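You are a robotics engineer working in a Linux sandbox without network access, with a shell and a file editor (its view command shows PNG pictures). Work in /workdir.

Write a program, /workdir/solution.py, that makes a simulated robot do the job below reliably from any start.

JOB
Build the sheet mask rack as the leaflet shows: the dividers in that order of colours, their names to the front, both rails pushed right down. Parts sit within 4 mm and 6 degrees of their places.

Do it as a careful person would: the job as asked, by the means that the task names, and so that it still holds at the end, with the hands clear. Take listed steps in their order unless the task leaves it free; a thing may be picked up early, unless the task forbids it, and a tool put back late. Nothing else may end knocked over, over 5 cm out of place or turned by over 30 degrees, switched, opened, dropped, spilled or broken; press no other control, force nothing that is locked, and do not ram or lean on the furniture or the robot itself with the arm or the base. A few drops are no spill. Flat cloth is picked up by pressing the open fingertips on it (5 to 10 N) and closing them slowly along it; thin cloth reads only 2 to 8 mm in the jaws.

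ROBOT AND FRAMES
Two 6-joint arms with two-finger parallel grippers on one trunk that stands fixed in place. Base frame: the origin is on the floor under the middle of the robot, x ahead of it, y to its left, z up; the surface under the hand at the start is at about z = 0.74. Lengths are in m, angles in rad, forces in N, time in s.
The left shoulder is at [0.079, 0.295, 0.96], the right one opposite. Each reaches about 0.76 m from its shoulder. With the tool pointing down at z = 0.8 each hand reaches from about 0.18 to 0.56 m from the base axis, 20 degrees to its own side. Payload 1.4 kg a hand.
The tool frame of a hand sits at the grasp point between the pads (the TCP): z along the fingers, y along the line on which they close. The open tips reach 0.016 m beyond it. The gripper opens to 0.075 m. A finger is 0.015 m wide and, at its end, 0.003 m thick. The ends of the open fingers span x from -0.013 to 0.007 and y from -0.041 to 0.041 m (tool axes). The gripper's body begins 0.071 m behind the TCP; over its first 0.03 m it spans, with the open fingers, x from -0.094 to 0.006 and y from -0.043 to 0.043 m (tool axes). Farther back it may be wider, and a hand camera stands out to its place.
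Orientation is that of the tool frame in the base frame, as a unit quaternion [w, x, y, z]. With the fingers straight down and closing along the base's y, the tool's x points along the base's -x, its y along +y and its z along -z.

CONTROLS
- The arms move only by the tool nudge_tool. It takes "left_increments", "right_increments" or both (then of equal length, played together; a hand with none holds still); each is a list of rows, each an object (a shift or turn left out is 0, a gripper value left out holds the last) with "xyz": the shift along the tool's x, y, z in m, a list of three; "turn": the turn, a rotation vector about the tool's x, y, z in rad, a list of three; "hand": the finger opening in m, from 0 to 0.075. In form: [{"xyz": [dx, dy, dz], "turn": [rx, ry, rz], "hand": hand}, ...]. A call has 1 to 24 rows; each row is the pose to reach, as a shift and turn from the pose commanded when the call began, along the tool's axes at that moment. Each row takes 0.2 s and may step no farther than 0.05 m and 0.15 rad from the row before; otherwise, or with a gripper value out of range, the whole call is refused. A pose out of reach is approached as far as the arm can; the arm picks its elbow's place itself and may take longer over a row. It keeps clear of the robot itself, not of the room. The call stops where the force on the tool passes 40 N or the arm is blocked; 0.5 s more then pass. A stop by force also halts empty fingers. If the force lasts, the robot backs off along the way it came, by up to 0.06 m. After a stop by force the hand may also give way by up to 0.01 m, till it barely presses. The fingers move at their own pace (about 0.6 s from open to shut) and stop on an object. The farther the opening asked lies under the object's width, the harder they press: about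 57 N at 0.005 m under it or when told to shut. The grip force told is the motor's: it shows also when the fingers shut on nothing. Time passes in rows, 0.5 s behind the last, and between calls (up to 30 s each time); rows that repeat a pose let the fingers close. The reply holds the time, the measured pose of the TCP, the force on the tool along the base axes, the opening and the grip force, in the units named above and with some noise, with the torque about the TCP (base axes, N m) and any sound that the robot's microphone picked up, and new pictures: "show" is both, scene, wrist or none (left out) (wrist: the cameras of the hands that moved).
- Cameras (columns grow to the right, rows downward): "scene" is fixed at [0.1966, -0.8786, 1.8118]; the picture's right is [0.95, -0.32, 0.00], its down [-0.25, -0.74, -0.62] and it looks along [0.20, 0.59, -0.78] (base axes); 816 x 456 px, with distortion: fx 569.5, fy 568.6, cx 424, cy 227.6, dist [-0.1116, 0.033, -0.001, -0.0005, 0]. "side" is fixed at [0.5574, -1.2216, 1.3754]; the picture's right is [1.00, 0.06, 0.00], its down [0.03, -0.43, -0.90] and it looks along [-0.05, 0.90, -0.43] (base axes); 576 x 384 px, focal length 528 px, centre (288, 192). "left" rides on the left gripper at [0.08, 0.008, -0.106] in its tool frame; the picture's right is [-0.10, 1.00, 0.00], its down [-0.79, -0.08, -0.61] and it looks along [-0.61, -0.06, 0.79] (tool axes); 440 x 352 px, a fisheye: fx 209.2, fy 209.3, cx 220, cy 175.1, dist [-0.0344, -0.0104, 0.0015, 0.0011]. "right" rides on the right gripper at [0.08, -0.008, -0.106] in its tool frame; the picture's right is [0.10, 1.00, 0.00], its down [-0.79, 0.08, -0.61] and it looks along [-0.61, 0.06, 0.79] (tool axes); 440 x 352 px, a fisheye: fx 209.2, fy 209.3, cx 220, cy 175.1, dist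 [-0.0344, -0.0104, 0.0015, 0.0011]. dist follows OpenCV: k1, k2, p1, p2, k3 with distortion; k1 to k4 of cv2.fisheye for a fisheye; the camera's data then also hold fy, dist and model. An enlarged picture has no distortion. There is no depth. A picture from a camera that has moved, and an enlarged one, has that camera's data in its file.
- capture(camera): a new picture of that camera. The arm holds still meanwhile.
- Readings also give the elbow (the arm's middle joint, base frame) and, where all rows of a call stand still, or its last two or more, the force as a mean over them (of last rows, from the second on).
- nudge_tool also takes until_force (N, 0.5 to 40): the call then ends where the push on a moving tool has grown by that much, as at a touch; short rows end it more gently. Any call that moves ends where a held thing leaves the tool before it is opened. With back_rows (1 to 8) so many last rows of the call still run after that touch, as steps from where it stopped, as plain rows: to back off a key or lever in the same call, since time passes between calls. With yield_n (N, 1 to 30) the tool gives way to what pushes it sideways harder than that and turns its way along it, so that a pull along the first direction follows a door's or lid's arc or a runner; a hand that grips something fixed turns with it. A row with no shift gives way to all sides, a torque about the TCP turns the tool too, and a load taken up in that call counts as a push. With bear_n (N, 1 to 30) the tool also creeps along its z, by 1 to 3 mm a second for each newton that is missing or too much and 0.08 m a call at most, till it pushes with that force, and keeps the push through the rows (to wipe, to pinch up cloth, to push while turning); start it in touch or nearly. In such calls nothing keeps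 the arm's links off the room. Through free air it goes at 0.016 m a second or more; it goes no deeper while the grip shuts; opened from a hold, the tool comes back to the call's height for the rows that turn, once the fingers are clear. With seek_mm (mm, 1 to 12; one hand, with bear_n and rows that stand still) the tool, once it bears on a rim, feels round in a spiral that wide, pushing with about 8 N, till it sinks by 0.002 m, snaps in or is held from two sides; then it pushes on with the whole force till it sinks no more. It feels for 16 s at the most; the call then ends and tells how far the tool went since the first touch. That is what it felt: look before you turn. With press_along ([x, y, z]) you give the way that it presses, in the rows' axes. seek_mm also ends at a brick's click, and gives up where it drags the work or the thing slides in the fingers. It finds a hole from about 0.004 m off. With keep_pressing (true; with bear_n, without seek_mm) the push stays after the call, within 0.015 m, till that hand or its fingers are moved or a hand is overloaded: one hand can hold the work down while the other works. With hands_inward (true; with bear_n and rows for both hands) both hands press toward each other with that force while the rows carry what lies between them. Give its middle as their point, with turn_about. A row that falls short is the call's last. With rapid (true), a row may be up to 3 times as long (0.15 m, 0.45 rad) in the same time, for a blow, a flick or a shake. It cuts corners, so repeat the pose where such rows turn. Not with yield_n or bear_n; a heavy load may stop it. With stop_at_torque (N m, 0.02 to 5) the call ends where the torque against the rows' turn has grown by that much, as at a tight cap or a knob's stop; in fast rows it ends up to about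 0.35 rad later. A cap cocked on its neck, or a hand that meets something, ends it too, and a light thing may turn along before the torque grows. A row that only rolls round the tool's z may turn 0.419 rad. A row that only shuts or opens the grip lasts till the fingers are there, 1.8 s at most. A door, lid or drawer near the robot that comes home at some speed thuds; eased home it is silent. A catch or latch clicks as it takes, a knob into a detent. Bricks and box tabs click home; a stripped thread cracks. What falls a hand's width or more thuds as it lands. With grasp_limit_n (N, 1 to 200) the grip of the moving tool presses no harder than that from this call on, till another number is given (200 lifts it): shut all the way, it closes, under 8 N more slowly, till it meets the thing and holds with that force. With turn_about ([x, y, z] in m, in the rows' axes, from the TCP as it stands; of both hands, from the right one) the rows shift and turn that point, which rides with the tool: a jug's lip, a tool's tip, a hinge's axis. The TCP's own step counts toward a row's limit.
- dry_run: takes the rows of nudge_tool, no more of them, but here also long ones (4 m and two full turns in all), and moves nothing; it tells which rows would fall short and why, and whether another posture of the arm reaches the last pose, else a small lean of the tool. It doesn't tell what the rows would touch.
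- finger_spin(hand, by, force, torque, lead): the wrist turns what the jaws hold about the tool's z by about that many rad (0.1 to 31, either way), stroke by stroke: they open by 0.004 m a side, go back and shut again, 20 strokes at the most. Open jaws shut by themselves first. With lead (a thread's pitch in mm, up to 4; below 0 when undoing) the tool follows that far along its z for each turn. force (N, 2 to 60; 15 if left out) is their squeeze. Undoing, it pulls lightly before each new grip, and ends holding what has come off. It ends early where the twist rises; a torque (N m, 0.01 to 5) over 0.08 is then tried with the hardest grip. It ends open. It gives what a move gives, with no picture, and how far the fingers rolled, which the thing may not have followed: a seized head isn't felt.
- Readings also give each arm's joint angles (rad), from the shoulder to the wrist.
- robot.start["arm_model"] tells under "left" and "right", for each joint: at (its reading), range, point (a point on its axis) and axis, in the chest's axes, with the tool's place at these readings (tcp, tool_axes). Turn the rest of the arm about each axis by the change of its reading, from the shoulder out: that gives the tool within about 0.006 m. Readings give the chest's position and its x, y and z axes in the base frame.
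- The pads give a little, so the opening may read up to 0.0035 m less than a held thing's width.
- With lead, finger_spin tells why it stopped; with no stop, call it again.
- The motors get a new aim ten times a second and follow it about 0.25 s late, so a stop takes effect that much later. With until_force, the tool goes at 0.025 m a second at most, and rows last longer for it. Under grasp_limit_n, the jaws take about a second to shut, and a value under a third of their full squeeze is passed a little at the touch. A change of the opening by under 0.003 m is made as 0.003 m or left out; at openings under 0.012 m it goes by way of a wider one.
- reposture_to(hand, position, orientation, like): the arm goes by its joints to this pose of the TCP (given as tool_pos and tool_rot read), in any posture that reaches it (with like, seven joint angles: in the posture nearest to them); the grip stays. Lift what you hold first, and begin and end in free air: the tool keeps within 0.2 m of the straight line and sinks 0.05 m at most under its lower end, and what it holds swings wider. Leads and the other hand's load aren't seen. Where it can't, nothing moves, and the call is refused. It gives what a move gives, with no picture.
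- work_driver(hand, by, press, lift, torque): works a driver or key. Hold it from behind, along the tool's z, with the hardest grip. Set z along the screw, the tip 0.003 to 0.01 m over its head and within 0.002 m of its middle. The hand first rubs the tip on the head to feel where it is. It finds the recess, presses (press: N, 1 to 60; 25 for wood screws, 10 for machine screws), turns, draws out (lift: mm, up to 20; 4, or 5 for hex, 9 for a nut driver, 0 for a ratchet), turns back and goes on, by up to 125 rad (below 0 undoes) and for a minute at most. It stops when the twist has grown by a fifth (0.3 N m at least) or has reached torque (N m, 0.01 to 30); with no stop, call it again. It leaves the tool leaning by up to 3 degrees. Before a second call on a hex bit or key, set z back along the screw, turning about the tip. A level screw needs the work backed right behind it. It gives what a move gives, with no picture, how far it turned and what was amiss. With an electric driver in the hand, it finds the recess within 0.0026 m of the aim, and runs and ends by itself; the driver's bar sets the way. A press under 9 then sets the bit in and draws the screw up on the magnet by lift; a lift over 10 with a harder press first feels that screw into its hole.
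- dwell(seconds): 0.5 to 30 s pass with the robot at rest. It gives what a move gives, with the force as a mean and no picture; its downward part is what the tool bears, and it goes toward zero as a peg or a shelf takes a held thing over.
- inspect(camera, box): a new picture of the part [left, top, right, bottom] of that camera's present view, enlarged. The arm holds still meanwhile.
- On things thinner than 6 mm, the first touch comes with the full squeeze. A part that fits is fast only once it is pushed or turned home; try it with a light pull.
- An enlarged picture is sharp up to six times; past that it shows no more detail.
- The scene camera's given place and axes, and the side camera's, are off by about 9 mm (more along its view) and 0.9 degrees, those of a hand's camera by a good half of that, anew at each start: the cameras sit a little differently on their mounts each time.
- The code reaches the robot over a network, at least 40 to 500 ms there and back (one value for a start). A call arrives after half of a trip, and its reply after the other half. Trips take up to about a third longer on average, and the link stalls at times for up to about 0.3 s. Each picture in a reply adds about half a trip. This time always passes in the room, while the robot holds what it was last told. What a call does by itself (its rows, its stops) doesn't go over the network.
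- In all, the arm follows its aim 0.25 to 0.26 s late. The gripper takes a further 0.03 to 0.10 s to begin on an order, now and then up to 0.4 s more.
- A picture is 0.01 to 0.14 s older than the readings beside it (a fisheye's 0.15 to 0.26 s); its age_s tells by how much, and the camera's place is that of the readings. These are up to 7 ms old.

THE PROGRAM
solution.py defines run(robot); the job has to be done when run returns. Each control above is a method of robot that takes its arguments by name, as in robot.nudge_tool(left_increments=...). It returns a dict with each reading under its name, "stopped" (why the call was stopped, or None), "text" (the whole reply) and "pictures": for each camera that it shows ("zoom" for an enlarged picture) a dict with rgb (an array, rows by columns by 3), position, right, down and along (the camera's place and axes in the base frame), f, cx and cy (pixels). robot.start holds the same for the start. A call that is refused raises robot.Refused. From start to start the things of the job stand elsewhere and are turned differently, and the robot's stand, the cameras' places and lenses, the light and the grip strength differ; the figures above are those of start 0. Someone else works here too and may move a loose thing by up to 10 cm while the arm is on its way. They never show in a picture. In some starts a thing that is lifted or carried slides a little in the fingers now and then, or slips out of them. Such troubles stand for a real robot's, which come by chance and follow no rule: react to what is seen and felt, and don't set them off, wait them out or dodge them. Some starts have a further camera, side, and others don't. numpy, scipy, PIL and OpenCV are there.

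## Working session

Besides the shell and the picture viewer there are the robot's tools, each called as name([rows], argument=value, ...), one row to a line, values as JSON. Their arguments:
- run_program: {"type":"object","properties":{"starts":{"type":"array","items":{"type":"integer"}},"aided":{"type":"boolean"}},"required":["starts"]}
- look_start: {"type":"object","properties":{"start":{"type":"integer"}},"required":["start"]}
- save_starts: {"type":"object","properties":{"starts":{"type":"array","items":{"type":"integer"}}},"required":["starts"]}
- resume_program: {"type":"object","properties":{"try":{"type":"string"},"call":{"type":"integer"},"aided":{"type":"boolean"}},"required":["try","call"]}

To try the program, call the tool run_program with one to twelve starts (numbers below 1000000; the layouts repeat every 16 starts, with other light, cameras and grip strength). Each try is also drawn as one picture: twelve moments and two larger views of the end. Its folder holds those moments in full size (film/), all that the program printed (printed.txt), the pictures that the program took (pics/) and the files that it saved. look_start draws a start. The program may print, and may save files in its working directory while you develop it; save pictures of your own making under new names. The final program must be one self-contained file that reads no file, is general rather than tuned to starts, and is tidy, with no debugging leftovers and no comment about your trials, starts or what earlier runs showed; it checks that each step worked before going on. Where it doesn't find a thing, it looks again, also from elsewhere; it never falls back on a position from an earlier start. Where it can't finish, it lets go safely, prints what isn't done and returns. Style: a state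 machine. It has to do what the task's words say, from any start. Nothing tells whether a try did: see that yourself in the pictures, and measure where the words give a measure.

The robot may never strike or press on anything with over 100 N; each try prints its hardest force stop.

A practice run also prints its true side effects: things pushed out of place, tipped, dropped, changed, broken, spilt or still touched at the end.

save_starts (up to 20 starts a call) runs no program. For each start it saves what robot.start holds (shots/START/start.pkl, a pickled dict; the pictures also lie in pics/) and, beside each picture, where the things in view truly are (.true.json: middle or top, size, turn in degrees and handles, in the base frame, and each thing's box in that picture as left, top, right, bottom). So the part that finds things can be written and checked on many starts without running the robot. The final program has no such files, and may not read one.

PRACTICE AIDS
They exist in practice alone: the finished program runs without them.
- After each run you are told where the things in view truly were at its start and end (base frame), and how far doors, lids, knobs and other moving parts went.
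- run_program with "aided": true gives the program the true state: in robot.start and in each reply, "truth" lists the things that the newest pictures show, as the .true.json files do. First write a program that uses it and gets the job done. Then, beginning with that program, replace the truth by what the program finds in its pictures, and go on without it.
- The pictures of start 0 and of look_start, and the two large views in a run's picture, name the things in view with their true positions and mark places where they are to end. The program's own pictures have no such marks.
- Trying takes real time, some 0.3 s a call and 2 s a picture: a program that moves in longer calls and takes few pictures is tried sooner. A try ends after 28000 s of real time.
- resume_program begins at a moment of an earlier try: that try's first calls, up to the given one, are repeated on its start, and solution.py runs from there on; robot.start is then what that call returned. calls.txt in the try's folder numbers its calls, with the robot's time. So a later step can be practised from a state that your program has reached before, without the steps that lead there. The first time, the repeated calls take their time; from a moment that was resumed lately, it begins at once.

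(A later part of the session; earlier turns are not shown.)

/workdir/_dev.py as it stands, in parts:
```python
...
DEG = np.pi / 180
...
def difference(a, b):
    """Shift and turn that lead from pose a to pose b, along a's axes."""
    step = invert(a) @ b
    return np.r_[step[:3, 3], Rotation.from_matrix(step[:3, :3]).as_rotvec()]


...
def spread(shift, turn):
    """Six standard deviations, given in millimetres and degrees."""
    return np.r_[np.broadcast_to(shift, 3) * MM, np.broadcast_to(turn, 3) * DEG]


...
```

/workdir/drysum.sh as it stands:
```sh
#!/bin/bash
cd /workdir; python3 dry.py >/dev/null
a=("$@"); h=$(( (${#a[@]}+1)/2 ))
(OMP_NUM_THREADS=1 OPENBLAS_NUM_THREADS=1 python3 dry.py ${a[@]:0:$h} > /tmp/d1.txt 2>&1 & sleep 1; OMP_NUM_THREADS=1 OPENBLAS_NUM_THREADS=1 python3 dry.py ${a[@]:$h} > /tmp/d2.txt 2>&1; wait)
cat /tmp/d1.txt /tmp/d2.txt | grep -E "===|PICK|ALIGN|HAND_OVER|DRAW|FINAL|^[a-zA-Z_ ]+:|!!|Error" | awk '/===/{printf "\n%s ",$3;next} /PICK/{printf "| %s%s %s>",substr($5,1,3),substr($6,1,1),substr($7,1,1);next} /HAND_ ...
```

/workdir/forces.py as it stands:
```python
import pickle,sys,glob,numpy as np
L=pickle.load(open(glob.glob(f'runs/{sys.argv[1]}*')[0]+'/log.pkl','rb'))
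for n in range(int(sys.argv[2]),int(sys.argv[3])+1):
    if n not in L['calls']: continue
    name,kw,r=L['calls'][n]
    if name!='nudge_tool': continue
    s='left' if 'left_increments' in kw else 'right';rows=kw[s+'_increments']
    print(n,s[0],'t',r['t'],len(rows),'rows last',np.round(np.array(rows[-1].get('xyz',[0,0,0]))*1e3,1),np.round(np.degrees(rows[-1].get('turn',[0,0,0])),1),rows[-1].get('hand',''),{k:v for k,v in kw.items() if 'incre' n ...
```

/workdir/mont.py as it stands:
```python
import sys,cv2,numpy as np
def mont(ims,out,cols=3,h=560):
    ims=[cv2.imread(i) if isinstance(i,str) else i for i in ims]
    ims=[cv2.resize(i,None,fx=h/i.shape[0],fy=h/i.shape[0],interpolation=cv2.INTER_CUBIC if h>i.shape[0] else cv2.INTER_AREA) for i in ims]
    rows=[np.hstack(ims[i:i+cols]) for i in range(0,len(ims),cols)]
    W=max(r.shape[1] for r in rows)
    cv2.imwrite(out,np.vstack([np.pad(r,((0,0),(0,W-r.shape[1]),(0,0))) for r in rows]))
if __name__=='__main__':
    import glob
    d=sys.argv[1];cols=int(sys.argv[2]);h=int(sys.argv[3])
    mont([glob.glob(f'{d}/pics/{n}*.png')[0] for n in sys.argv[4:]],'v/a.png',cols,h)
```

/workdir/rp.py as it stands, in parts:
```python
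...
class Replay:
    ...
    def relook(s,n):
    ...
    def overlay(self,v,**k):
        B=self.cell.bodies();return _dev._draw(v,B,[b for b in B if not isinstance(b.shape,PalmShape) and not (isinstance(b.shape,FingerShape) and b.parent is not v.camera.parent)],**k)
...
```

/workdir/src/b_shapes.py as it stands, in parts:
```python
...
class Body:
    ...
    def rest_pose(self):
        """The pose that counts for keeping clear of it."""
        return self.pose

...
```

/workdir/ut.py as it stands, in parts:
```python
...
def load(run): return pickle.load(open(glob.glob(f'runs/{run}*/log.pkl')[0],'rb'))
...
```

```bash
cd /workdir
head -60 runs/016_start1/trace.txt | cut -c1-200
```

```text
  0 t0 cpu1 SURVEY   
      2 calibrate ok
      4 locate ok base 49.2/13.4 Rhand 2.4/4.1 [r 541 0.98]
      7 locate ok Rtray 63.7/4.4 Rhand 1.9/0.8 [r 209 0.92]
      8 take_stock - Rhand 0.8/0.2 [r 539 0.97]
      12 calibrate ok
      14 locate ok Lhand 11.2/4.6 [l 396 0.99]
      17 locate ok Ltray 52.8/19.0 Lhand 4.7/1.2 [l 152 0.92]
      18 take_stock - Lhand 2.5/0.6 [l 386 0.95]
 19 t39 cpu13 NEXT_PART   
 19 t39 cpu13 PLAN back plate  
 19 t39 cpu14 PICK back plate right y+0 z86 h-1 l-0
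      22 look ok Rtray 0.4/0.2 Rhand 2.1/0.7 [r 344 0.93]
      24 look ok Rtray 3.1/1.4 Rhand 3.4/0.8 [r 559 0.86]
      26 look ok Rtray 5.6/0.7 Rhand 6.9/1.3 [r 453 0.78]
pick: the fingers missed the back plate
 30 t62 cpu17 RECOVER back plate right 
 35 t75 cpu18 SURVEY back plate right 
      39 locate ok base 2.7/0.1 Rhand 0.3/1.0 [r 468 0.98]
      42 locate FAIL Rtray 42.0/0.2 [r 441 0.33]
      45 locate FAIL Rtray 12.9/0.7 [r 515 0.57]
      48 locate FAIL Rtray 5.5/0.3 [r 423 0.56]
      51 locate FAIL Rtray 5.1/0.3 [r 547 0.58]
      54 locate FAIL Rtray 1.7/0.0 [r 528 0.58]
      57 locate FAIL Rtray 7.6/0.5 [r 412 0.43]
      60 locate ok Rtray 5.8/0.5 Rhand 1.8/0.9 [r 512 0.75]
      61 take_stock - Rhand 2.7/0.7 [r 486 0.96]
      65 locate ok Lhand 4.1/0.8 [l 493 0.99]
      68 locate ok Ltray 1.5/0.1 Lhand 1.3/0.6 [l 370 0.94]
      69 take_stock - Lhand 1.1/0.2 [l 375 0.95]
 70 t149 cpu53 NEXT_PART back plate right 
 70 t149 cpu53 SEARCH back plate right 
      73 look ok Rtray 1.2/0.2 Rhand 3.1/0.7 [r 315 0.93]
      74 take_stock - Rhand 0.6/0.2 [r 368 0.95]
 74 t154 cpu55 PLAN back plate right 
 74 t154 cpu56 DRAW_NEARER back plate right {'right tray': 17}
      78 look ok Rtray 1.7/0.1 Rhand 3.0/0.6 [r 314 0.97]
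      80 look ok Rtray 0.7/0.1 Rhand 0.8/0.4 [r 253 0.98]
      82 look ok Rtray 1.5/0.1 Rhand 1.0/0.2 [r 195 0.95]
      89 look ok Rtray 9.0/0.0 Rhand 1.7/0.6 [r 270 0.90]
 89 t183 cpu58 PLAN back plate right 
 89 t183 cpu59 PICK back plate right y+15 z96 h-1 l-15
      92 look ok Rtray 3.8/0.4 Rhand 3.8/1.0 [r 415 0.93]
      94 look ok Rtray 2.3/0.4 Rhand 2.0/0.1 [r 621 0.95]
      96 look FAIL [r 548 0.26]
      97 look ok Rtray 18.3/3.2 Rhand 2.0/0.2 [r 524 0.95]
pick: the fingers missed the back plate
101 t209 cpu62 RECOVER back plate right 
   call 103   (['right hand out of reach, approached as far as the arm can'], 'row 5 (row 5: joint 4 at its end (1 is at the shoulder); short by 0.009 m and 0.0 rad)') 
106 t221 cpu62 SURVEY back plate right 
      110 locate ok base 1.2/0.2 Rhand 0.3/1.0 [r 488 0.98]
      113 locate ok Rtray 5.1/2.5 Rhand 0.7/0.4 [r 487 0.89]
      114 take_stock - Rhand 1.3/0.2 [r 527 0.97]
      118 locate ok Lhand 2.3/0.7 [l 498 0.99]
      121 locate ok Ltray 0.5/0.4 Lhand 1.4/0.3 [l 371 0.94]
      122 take_stock - Lhand 0.6/0.1 [l 375 0.95]
123 t256 cpu74 NEXT_PART back plate right 
123 t256 cpu74 PLAN back plate right 
123 t256 cpu75 DRAW_NEARER back plate right {'right tray': 29}
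      126 look ok Rtray 2.2/0.0 Rhand 2.1/1.0 [r 295 0.98]
```

```bash
cd /workdir && head -60 runs/016_start6/trace.txt | cut -c1-200
```

```text
  0 t0 cpu1 SURVEY   
      2 calibrate ok
      4 locate ok base 81.6/1.1 Rhand 2.3/2.8 [r 471 0.99]
      7 locate ok Rtray 57.6/9.6 Rhand 2.4/0.9 [r 145 0.87]
      8 take_stock - Rhand 4.9/0.5 [r 524 0.95]
      11 calibrate ok
      13 locate ok Lhand 23.9/6.1 [l 291 0.93]
      16 locate ok Ltray 76.7/12.1 Lhand 7.9/2.3 [l 154 0.93]
      17 take_stock - Lhand 9.6/2.2 [l 485 0.96]
 18 t32 cpu13 NEXT_PART   
 18 t32 cpu13 PLAN back plate  
 18 t32 cpu15 DRAW_NEARER back plate right {'right tray': 29, 'base': 17}
      21 look FAIL [r 258 0.32]
      22 look FAIL [r 258 0.32]
draw_nearer: the right tray is not where it was
 22 t40 cpu16 RECOVER back plate right 
 24 t46 cpu16 SURVEY back plate right 
      28 locate ok base 1.3/0.1 Rhand 0.4/0.3 [r 480 0.99]
      31 locate ok Rtray 3.4/0.1 Rhand 3.0/0.6 [r 541 0.78]
      32 take_stock - Rhand 1.1/0.2 [r 539 0.78]
      36 locate ok Lhand 14.0/2.4 [l 357 0.99]
      39 locate ok Ltray 4.4/0.1 Lhand 3.5/0.8 [l 458 0.98]
      40 take_stock - Lhand 0.9/0.1 [l 462 0.98]
 41 t83 cpu31 NEXT_PART back plate right 
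 41 t83 cpu31 PLAN back plate right 
 41 t83 cpu32 DRAW_NEARER back plate right {'right tray': 29, 'base': 17}
      44 look FAIL [r 256 0.47]
      45 look ok Rtray 1.2/0.1 Rhand 1.7/1.2 [r 259 0.66]
      47 look FAIL [r 235 0.61]
      48 look FAIL [r 235 0.60]
draw_nearer: the right tray is not where it was
 48 t92 cpu34 RECOVER back plate right 
 50 t98 cpu34 SURVEY back plate right 
      54 locate ok base 1.6/0.1 Rhand 0.9/0.4 [r 485 0.99]
      57 locate ok Rtray 1.7/0.1 Rhand 2.4/0.5 [r 537 0.76]
      58 take_stock - Rhand 0.9/0.2 [r 533 0.78]
      62 locate ok Lhand 7.2/1.4 [l 342 0.98]
      65 locate ok Ltray 1.4/0.2 Lhand 2.8/0.6 [l 469 0.97]
      66 take_stock - Lhand 0.3/0.0 [l 459 0.96]
 67 t134 cpu47 NEXT_PART back plate right 
 67 t134 cpu47 PLAN back plate right 
 67 t134 cpu48 DRAW_NEARER back plate right {'right tray': 29, 'base': 17}
      70 look FAIL [r 261 0.45]
      71 look ok Rtray 1.1/0.0 Rhand 0.5/0.8 [r 263 0.66]
      73 look ok Rtray 0.1/0.1 Rhand 0.3/0.3 [r 246 0.66]
      75 look ok Rtray 0.8/0.1 Rhand 0.6/0.3 [r 208 0.74]
      83 look ok Rtray 9.3/0.3 Rhand 4.2/0.9 [r 211 0.69]
      85 look ok base 1.2/0.1 Rhand 2.0/1.2 [r 556 0.95] off [ -31.62 -269.2    -2.99    0.37    4.21  -10.74]
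      87 look ok base 0.8/0.0 Rhand 0.2/0.0 [r 506 0.96] off [ -31.1  -269.84   -2.99    0.37    4.21  -10.75]
      89 look ok base 0.9/0.0 Rhand 0.3/0.3 [r 404 0.94] off [ -30.54 -270.57   -2.99    0.37    4.21  -10.76]
      97 look ok base 2.1/0.1 Rhand 0.9/0.2 [r 476 0.95] off [ -18.2  -270.84   -2.99    0.38    4.21  -10.88]
 97 t180 cpu51 PLAN back plate right 
 97 t180 cpu52 DRAW_NEARER back plate right {'right tray': 17}
      99 look ok Rtray 0.5/0.2 Rhand 3.1/1.1 [r 266 0.68]
      101 look ok Rtray 0.4/0.0 Rhand 1.6/0.5 [r 252 0.68]
      103 look ok Rtray 1.2/0.0 Rhand 2.8/0.6 [r 207 0.67]
      112 look ok Rtray 6.6/0.4 Rhand 1.0/0.6 [r 226 0.65]
112 t204 cpu54 PLAN back plate right 
112 t204 cpu54 PICK back plate right y+0 z86 h-1 l-0
      114 look ok Rtray 3.1/0.5 Rhand 1.9/1.7 [r 586 0.85]
```

```bash
cd /workdir && cat > tr.py <<'E'
"""python3 tr.py RUN [name...] : prints when things truly moved (aided runs)"""
import pickle,sys,glob,numpy as np
L=pickle.load(open(glob.glob(f'/workdir/runs/{sys.argv[1]}*')[0]+'/log.pkl','rb'))
keys=sys.argv[2:] or ['tray','base'];last={}
for n,(name,kw,r) in sorted(L['calls'].items()):
    rails=0
    for x in r.get('truth') or []:
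        nm=x['name']
        if not any(k in nm for k in keys): continue
        if 'rail' in nm: nm+=str(rails);rails+=1
        v=np.r_[np.array(x['centre'])*1e3,x['yaw'],x.get('tilt',0)]
        if nm not in last or np.abs(v-last[nm]).max()>2.5:
            print(n,name[:7],'t%.0f'%r['t'] if 't' in r else '',nm,v.round(0).astype(int).tolist());last[nm]=v
E
python3 tr.py 016_start1 "right file" base | head -30; echo; python3 tr.py 016_start6 "right file" base| head -30; python3 forces.py 016_start6 75 83 | cut -c1-220
```

```text
1 nudge_t t5 grooved base [483, -173, 751, -82, 0]
1 nudge_t t5 right file tray [479, -440, 750, -88, 0]
33 nudge_t t77 grooved base [472, -174, 751, -81, 0]
34 nudge_t t79 grooved base [459, -176, 751, -81, 0]

1 nudge_t t4 grooved base [499, -116, 751, -89, 0]
1 nudge_t t4 right file tray [475, -377, 750, -100, 0]
79 nudge_t t154 right file tray [454, -374, 750, -99, 0]
94 nudge_t t177 grooved base [487, -116, 751, -89, 0]
109 nudge_t t200 right file tray [448, -373, 750, -99, 0]
119 nudge_t t218 right file tray [452, -374, 750, -99, 0]
150 nudge_t t281 right file tray [470, -376, 750, -100, 0]
153 nudge_t t285 right file tray [496, -381, 750, -100, 0]
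157 nudge_t t291 right file tray [491, -380, 750, -100, 0]
158 nudge_t t293 right file tray [495, -381, 750, -100, 0]
189 nudge_t t356 right file tray [459, -373, 750, -99, 0]
190 nudge_t t358 right file tray [446, -372, 750, -99, 0]
199 nudge_t t375 right file tray [462, -373, 750, -100, 0]
202 nudge_t t378 right file tray [481, -377, 750, -100, 0]
206 nudge_t t384 right file tray [489, -379, 750, -100, 0]
76 r t 148.1 5 rows last [ 1.2 -0.1 -0. ] [ 0.  -0.4  0.3]  {} p [0.3327, -0.3522, 0.769] F [-1.4, 0.3, 0.9] T [-0.02, -0.06, 0.0] w 0.0259 
77 r t 149.8 5 rows last [-0.3  0.1 12.3] [ 0.  -0.4 -0. ]  {} p [0.3332, -0.3506, 0.7585] F [-1.2, 1.0, 6.8] T [0.02, -0.09, 0.03] w 0.0259 
78 r t 152.4 10 rows last [ 0.9 34.7  1.8] [-0.  -0.3 -0. ]  {} p [0.3215, -0.3508, 0.7573] F [4.0, 0.2, 3.4] T [-0.04, -0.11, 0.01] w 0.0262 
79 r t 154.4 7 rows last [-1.5 23.2 -1.3] [-5.  -0.1  0.6]  {} p [0.3018, -0.3465, 0.758] F [4.6, -1.4, 7.7] T [0.03, -0.14, 0.0] w 0.0264 
80 r t 155.5 2 rows last [-0.3  3.1  1.4] [-1.3 -0.7  0.7]  {} p [0.3, -0.3478, 0.7571] F [3.1, 0.8, 13.0] T [0.0, -0.32, 0.01] w 0.0262 
81 r t 157.1 5 rows last [  0.1 -27.8  -0. ] [0.1 0.  0. ]  {} p [0.305, -0.3492, 0.758] F [0.5, 4.0, 23.0] T [-0.03, -0.35, 0.09] w 0.0257 
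82 r t 158.9 6 rows last [ -3.8   3.8 -43.6] [ 5.6 -0.1 -0.8]  {} p [0.3019, -0.3456, 0.7961] F [0.7, -0.4, -1.9] T [-0.03, -0.01, 0.01] w 0.0259 
```

```bash
cd /workdir && rm -f v/a.png && python3 - <<'E'
from rp import *
ims=[]
R=Replay('016_start6')
for n in (21,73):
    name,res,views=R.relook(n);ims.append(R.overlay(views[-1]))
R=Replay('016_start1')
for n in (24,26,42,51):
    name,res,views=R.relook(n);ims.append(R.overlay(views[-1]))
mont(ims,'v/a.png',3,560)
E
ls -la v/a.png
```

```text
-rw-r--r-- 1 agent agent 2274209 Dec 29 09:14 v/a.png
```

View /workdir/v/a.png

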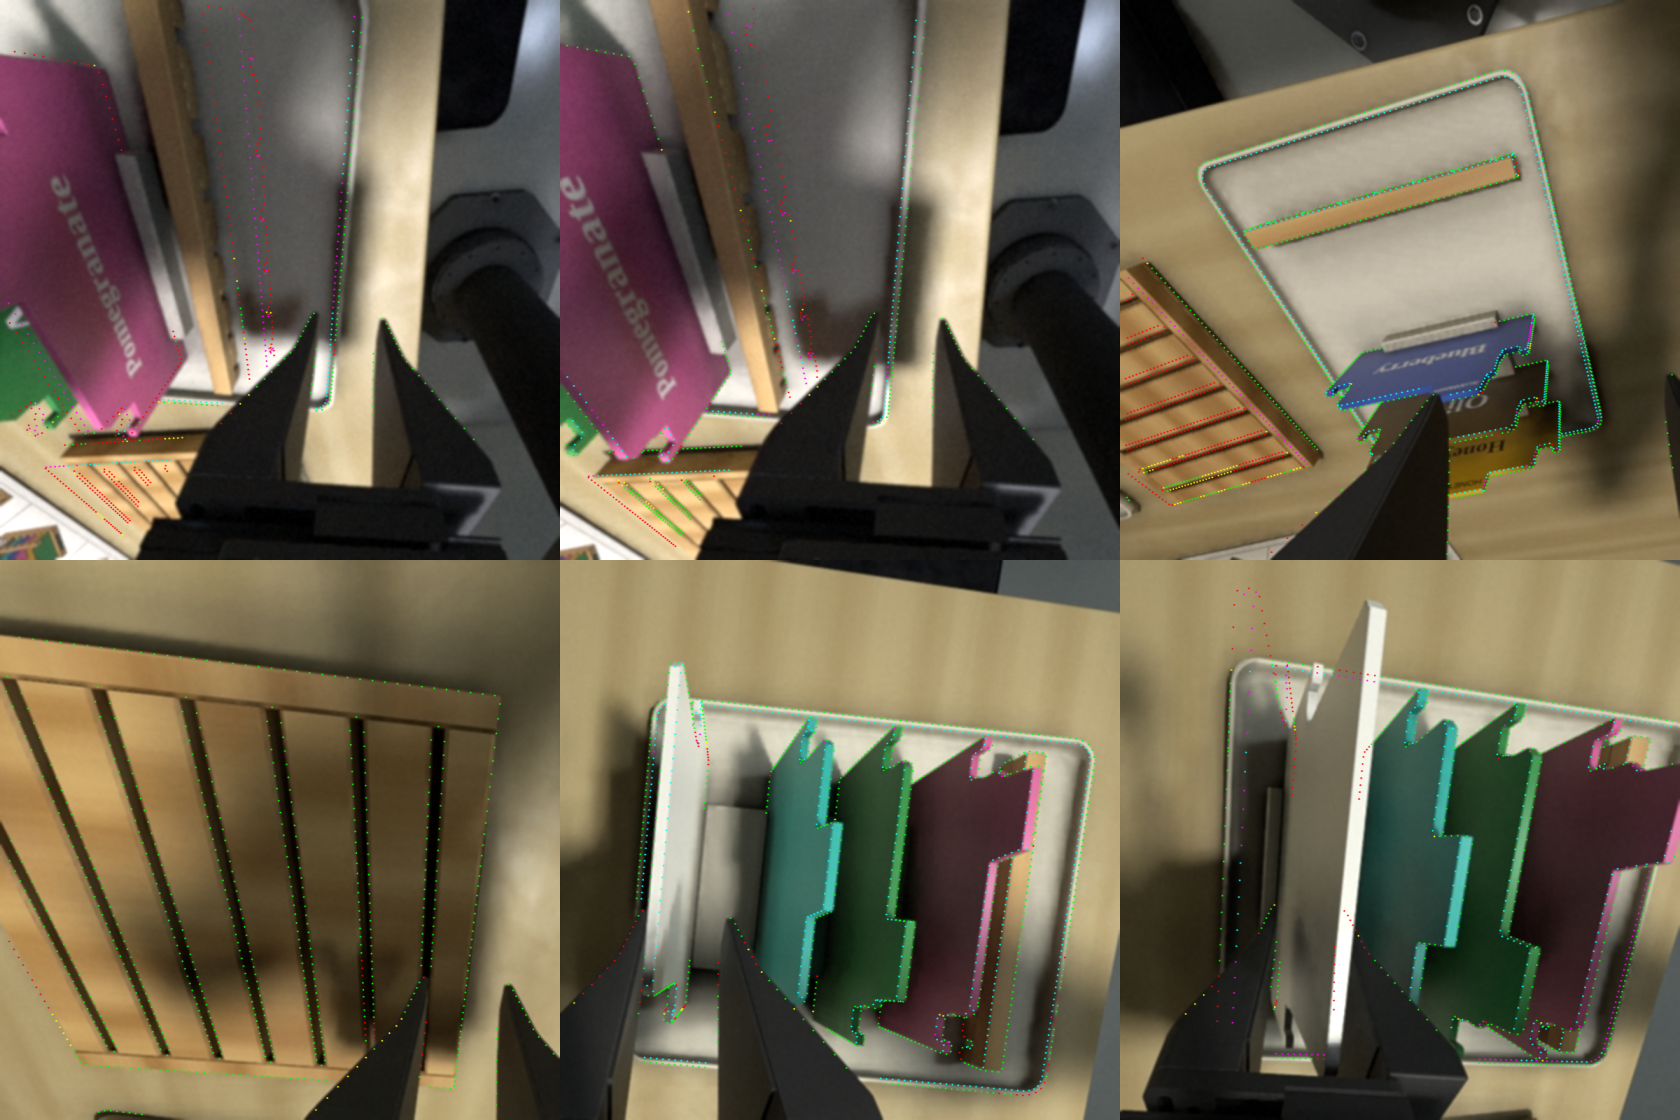

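```bash
cd /workdir && sed -i "s#runs/{sys.argv\[1\]}\*')\[0\]#runs/{sys.argv[1]}*') and sorted(glob.glob(f'/workdir/runs/{sys.argv[1]}*'))[0]#" /dev/null; python3 - <<'E'
import re
for f in ('tr.py','forces.py','rp.py'):
    s=open('/workdir/'+f).read()
    s2=re.sub(r"glob\.glob\((f'[^']*\*')\)\[0\]",r"sorted(glob.glob(\1))[0]",s)
    open('/workdir/'+f,'w').write(s2);print(f,s!=s2)
E
python3 tr.py 016_start1 "right file" base | head -20;  sed -n 60,100p runs/016_start6/trace.txt | cut -c1-150
```

```text
tr.py True
forces.py True
rp.py True
1 nudge_t t5 grooved base [420, -173, 751, -102, 0]
1 nudge_t t5 right file tray [424, -462, 750, -84, 0]
24 inspect  right file tray [426, -465, 750, -85, 0]
25 nudge_t t54 right file tray [434, -469, 750, -86, 0]
27 nudge_t t57 right file tray [448, -466, 750, -86, 0]
29 nudge_t t60 right file tray [454, -467, 750, -86, 0]
31 nudge_t t64 right file tray [457, -467, 750, -86, 0]
86 nudge_t t180 right file tray [445, -468, 750, -86, 0]
95 nudge_t t200 right file tray [465, -466, 750, -90, 0]
98 nudge_t t203 right file tray [491, -463, 750, -93, 0]
99 nudge_t t205 right file tray [496, -464, 750, -93, 0]
100 nudge_t t207 right file tray [486, -466, 750, -93, 0]
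104 nudge_t t218 right file tray [469, -464, 750, -92, 0]
133 nudge_t t275 right file tray [457, -465, 750, -92, 0]
134 nudge_t t276 right file tray [445, -464, 750, -92, 0]
147 nudge_t t296 right file tray [440, -464, 750, -92, 0]
148 nudge_t t298 right file tray [436, -464, 750, -93, 0]
158 nudge_t t323 right file tray [454, -462, 750, -95, 0]
161 nudge_t t326 right file tray [478, -464, 750, -97, 0]
202 nudge_t t409 right file tray [441, -459, 750, -97, 0]
      114 look ok Rtray 3.1/0.5 Rhand 1.9/1.7 [r 586 0.85]
      116 look ok Rtray 1.3/0.0 Rhand 2.1/0.6 [r 508 0.89]
      118 look ok Rtray 0.6/0.2 Rhand 0.3/0.2 [r 394 0.85]
pick: the fingers missed the back plate
122 t223 cpu57 RECOVER back plate right 
127 t233 cpu57 SURVEY back plate right 
      131 locate ok base 2.6/0.0 Rhand 0.2/0.3 [r 485 0.98]
      134 locate ok Rtray 4.2/0.1 Rhand 2.6/1.0 [r 509 0.88]
      135 take_stock - Rhand 1.9/0.4 [r 539 0.93]
      139 locate ok Lhand 5.7/1.2 [l 395 0.98]
      142 locate ok Ltray 0.5/0.1 Lhand 1.8/0.5 [l 474 0.97]
      143 take_stock - Lhand 0.4/0.1 [l 464 0.97]
144 t268 cpu70 NEXT_PART back plate right 
144 t268 cpu70 PLAN back plate right 
144 t268 cpu70 PICK back plate right y+0 z86 h-1 l-0
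      147 look ok Rtray 0.5/0.0 Rhand 1.5/0.9 [r 557 0.93]
      149 look ok Rtray 1.8/0.2 Rhand 1.5/0.5 [r 516 0.91]
      151 look FAIL [r 413 0.24]
      152 look ok Rtray 18.3/0.5 Rhand 1.6/0.1 [r 386 0.91]
pick: the fingers missed the back plate
156 t290 cpu74 RECOVER back plate right 
   call 158   (['right hand out of reach, approached as far as the arm can'], 'row 4 (row 4: joint 4 at its end (1 is at the shoulder); short by 0.009
161 t302 cpu74 SURVEY back plate right 
      165 locate ok base 0.4/0.0 Rhand 0.4/0.3 [r 493 0.97]
      168 locate ok Rtray 24.6/0.2 Rhand 2.0/0.9 [r 464 0.79]
      169 take_stock - Rhand 4.3/0.8 [r 533 0.85]
      173 locate ok Lhand 3.7/1.1 [l 397 0.97]
      176 locate ok Ltray 0.1/0.1 Lhand 1.6/0.4 [l 478 0.96]
      177 take_stock - Lhand 0.2/0.0 [l 459 0.97]
178 t336 cpu85 NEXT_PART back plate right 
178 t336 cpu85 PLAN back plate right 
178 t336 cpu87 DRAW_NEARER back plate right {'right tray': 60}
      181 look ok Rtray 1.7/0.2 Rhand 1.8/1.2 [r 254 0.72]
      183 look ok Rtray 0.7/0.1 Rhand 1.9/0.2 [r 239 0.78]
      185 look ok Rtray 0.9/0.2 Rhand 1.5/0.7 [r 219 0.80]
      194 look ok Rtray 5.0/0.6 Rhand 0.3/0.2 [r 220 0.81]
194 t363 cpu88 PLAN back plate right 
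194 t363 cpu88 PICK back plate right y+0 z86 h-1 l-0
      196 look ok Rtray 2.8/0.1 Rhand 1.3/0.6 [r 585 0.79]
      198 look ok Rtray 1.1/0.1 Rhand 1.5/0.4 [r 545 0.74]
      200 look FAIL [r 423 0.23]sed: couldn't edit /dev/null: not a regular file
```

```bash
cd /workdir && rm -f v/a.png && python3 - <<'E'
from rp import *
ims=[]
R=Replay('016_start1')
print(R.dir)
for n in (22,24,26,92,94,96):
    name,res,views=R.relook(n);ims.append(R.overlay(views[-1]))
    c=R.cell;a=c.arms['right'];p=c.plates[0]
    print(n,'hand in plate',difference(p.rest_pose@R.job.grasp,a.pose)/spread(1,1),'lean',p.local[0,2]/DEG)
mont(ims,'v/a.png',3,560)
E
python3 tr.py 016_start1 "back plate" | head -12; python3 forces.py 016_start1 20 30 | cut -c1-200
```

```text
/workdir/runs/016_start1
22 hand in plate [ -98.34   44.99 -123.79   -0.35   -0.36    0.09] lean 3.3006815933089886
24 hand in plate [-20.86  -8.25 -63.51   3.06  -2.23  -3.07] lean 4.10400549987406
26 hand in plate [ 8.2  25.23  0.92 -4.49  2.17  0.42] lean 7.961331065719148
92 hand in plate [ -76.99   42.87 -105.63   -0.74   -0.39   -0.26] lean 5.609887808682948
94 hand in plate [ -2.35   7.37 -46.72  -1.43   0.39  -1.16] lean 5.639519317728248
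96 hand in plate [ -1.29  -3.01 -12.28   0.39   0.41   0.5 ] lean 5.639519317728924
1 nudge_t t5 back plate [532, -450, 811, -84, 3]
23 nudge_t t50 back plate [542, -460, 810, -84, 11]
25 nudge_t t54 back plate [546, -469, 811, -86, 6]
27 nudge_t t57 back plate [560, -467, 812, -86, 6]
29 nudge_t t60 back plate [565, -468, 811, -86, 6]
31 nudge_t t64 back plate [568, -467, 812, -86, 6]
86 nudge_t t180 back plate [556, -468, 811, -86, 6]
95 nudge_t t200 back plate [576, -473, 811, -90, 6]
98 nudge_t t203 back plate [601, -478, 811, -93, 6]
99 nudge_t t205 back plate [606, -479, 811, -93, 6]
100 nudge_t t207 back plate [596, -481, 811, -93, 6]
104 nudge_t t218 back plate [580, -477, 811, -92, 6]
20 r t 41.4 3 rows last [0. 0. 0.] [0. 0. 0.] 0.026 {} p [0.3117, -0.3554, 0.98] F [0.9, 0.2, -0.1] T [0.02, 0.0, 0.02] w 0.0263 
21 r t 46.0 19 rows last [-161.6   -2.8   21.9] [  0.1   0.8 -94.2]  {} p [0.4703, -0.3574, 0.9485] F [-1.6, -0.6, -0.6] T [0.0, -0.02, -0.01] w 0.0263 
23 r t 50.1 9 rows last [ 98.1 -50.5  75. ] [ 0.5 -0.4 -0.2]  {} p [0.5313, -0.4345, 0.8832] F [-3.6, 9.7, 23.7] T [-0.11, -0.46, 0.09] w 0.0263 
25 r t 53.6 9 rows last [23.3 10.  49.6] [-2.9  2.1  3.1]  {} p [0.5084, -0.4685, 0.8244] F [-3.2, 0.9, 6.7] T [0.19, -0.32, 0.16] w 0.0258 
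27 r t 57.1 7 rows last [ -8.6 -23.3 -14.7] [ 4.4 -2.2 -0.5]  {} p [0.5302, -0.4611, 0.8312] F [-2.7, 0.5, 0.4] T [0.0, -0.08, -0.04] w 0.026 
28 r t 58.8 5 rows last [-2.1 -2.6 -5.2] [ 1.1 -0.3 -0.6]  {} p [0.5338, -0.4593, 0.8363] F [0.2, -1.4, -0.2] T [-0.01, -0.02, -0.01] w 0.026 
29 r t 60.5 5 rows last [ 0.1  0.6 12. ] [-0.5 -0.  -0.2]  {} p [0.5363, -0.4607, 0.8293] F [-2.9, -0.4, 2.2] T [-0.02, -0.16, 0.0] w 0.026 
30 r t 62.0 3 rows last [0. 0. 0.] [0. 0. 0.] 0.0 {} p [0.5383, -0.4592, 0.8254] F [-1.3, 1.1, 0.1] T [-0.04, 0.03, -0.02] w 0.0 
```

```bash
cd /workdir; ls; wc -l src/*; cat build.sh
```

```text
__pycache__
_dev.py
_lib.py
build.sh
dev
dry.py
dry_extra.py
drysum.sh
dv.py
exp
forces.py
ik2.py
kin.py
mont.py
mounts.pkl
pics
pj.py
reach.py
reach2.py
rp.py
runs
shots
solution.py
src
start0
t1.py
t10.py
t11.py
t12.py
t13.py
t14.py
t15.py
t2.py
t3.py
t4.py
t5.py
t6.py
t7.pkl
t7.py
t8.py
t9.py
tr.py
ut.py
v
vz.py
   84 src/a_geometry.py
  238 src/b_shapes.py
  241 src/c_vision.py
  218 src/d_arm.py
  245 src/e_cell.py
  265 src/f_planner.py
  398 src/g_job.py
 1689 total
#!/bin/bash
# build.sh final | build.sh dev [stop_after] [resume_run call [state]]
cd /workdir
cat src/*.py > solution.py
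if [ "$1" = dev ]; then
  cat dev/wrap.py >> solution.py
  echo "_STOP_AFTER = '$2'" >> solution.py
  if [ -n "$3" ]; then echo "_RESUME = ('/workdir/runs/$3', $4, ${5:+'$5'})" >> solution.py; else echo "_RESUME = None" >> solution.py; fi
  [ -n "$EXTRA" ] && cat $EXTRA >> solution.py
fi
python3 -m py_compile solution.py && wc -l solution.py
```

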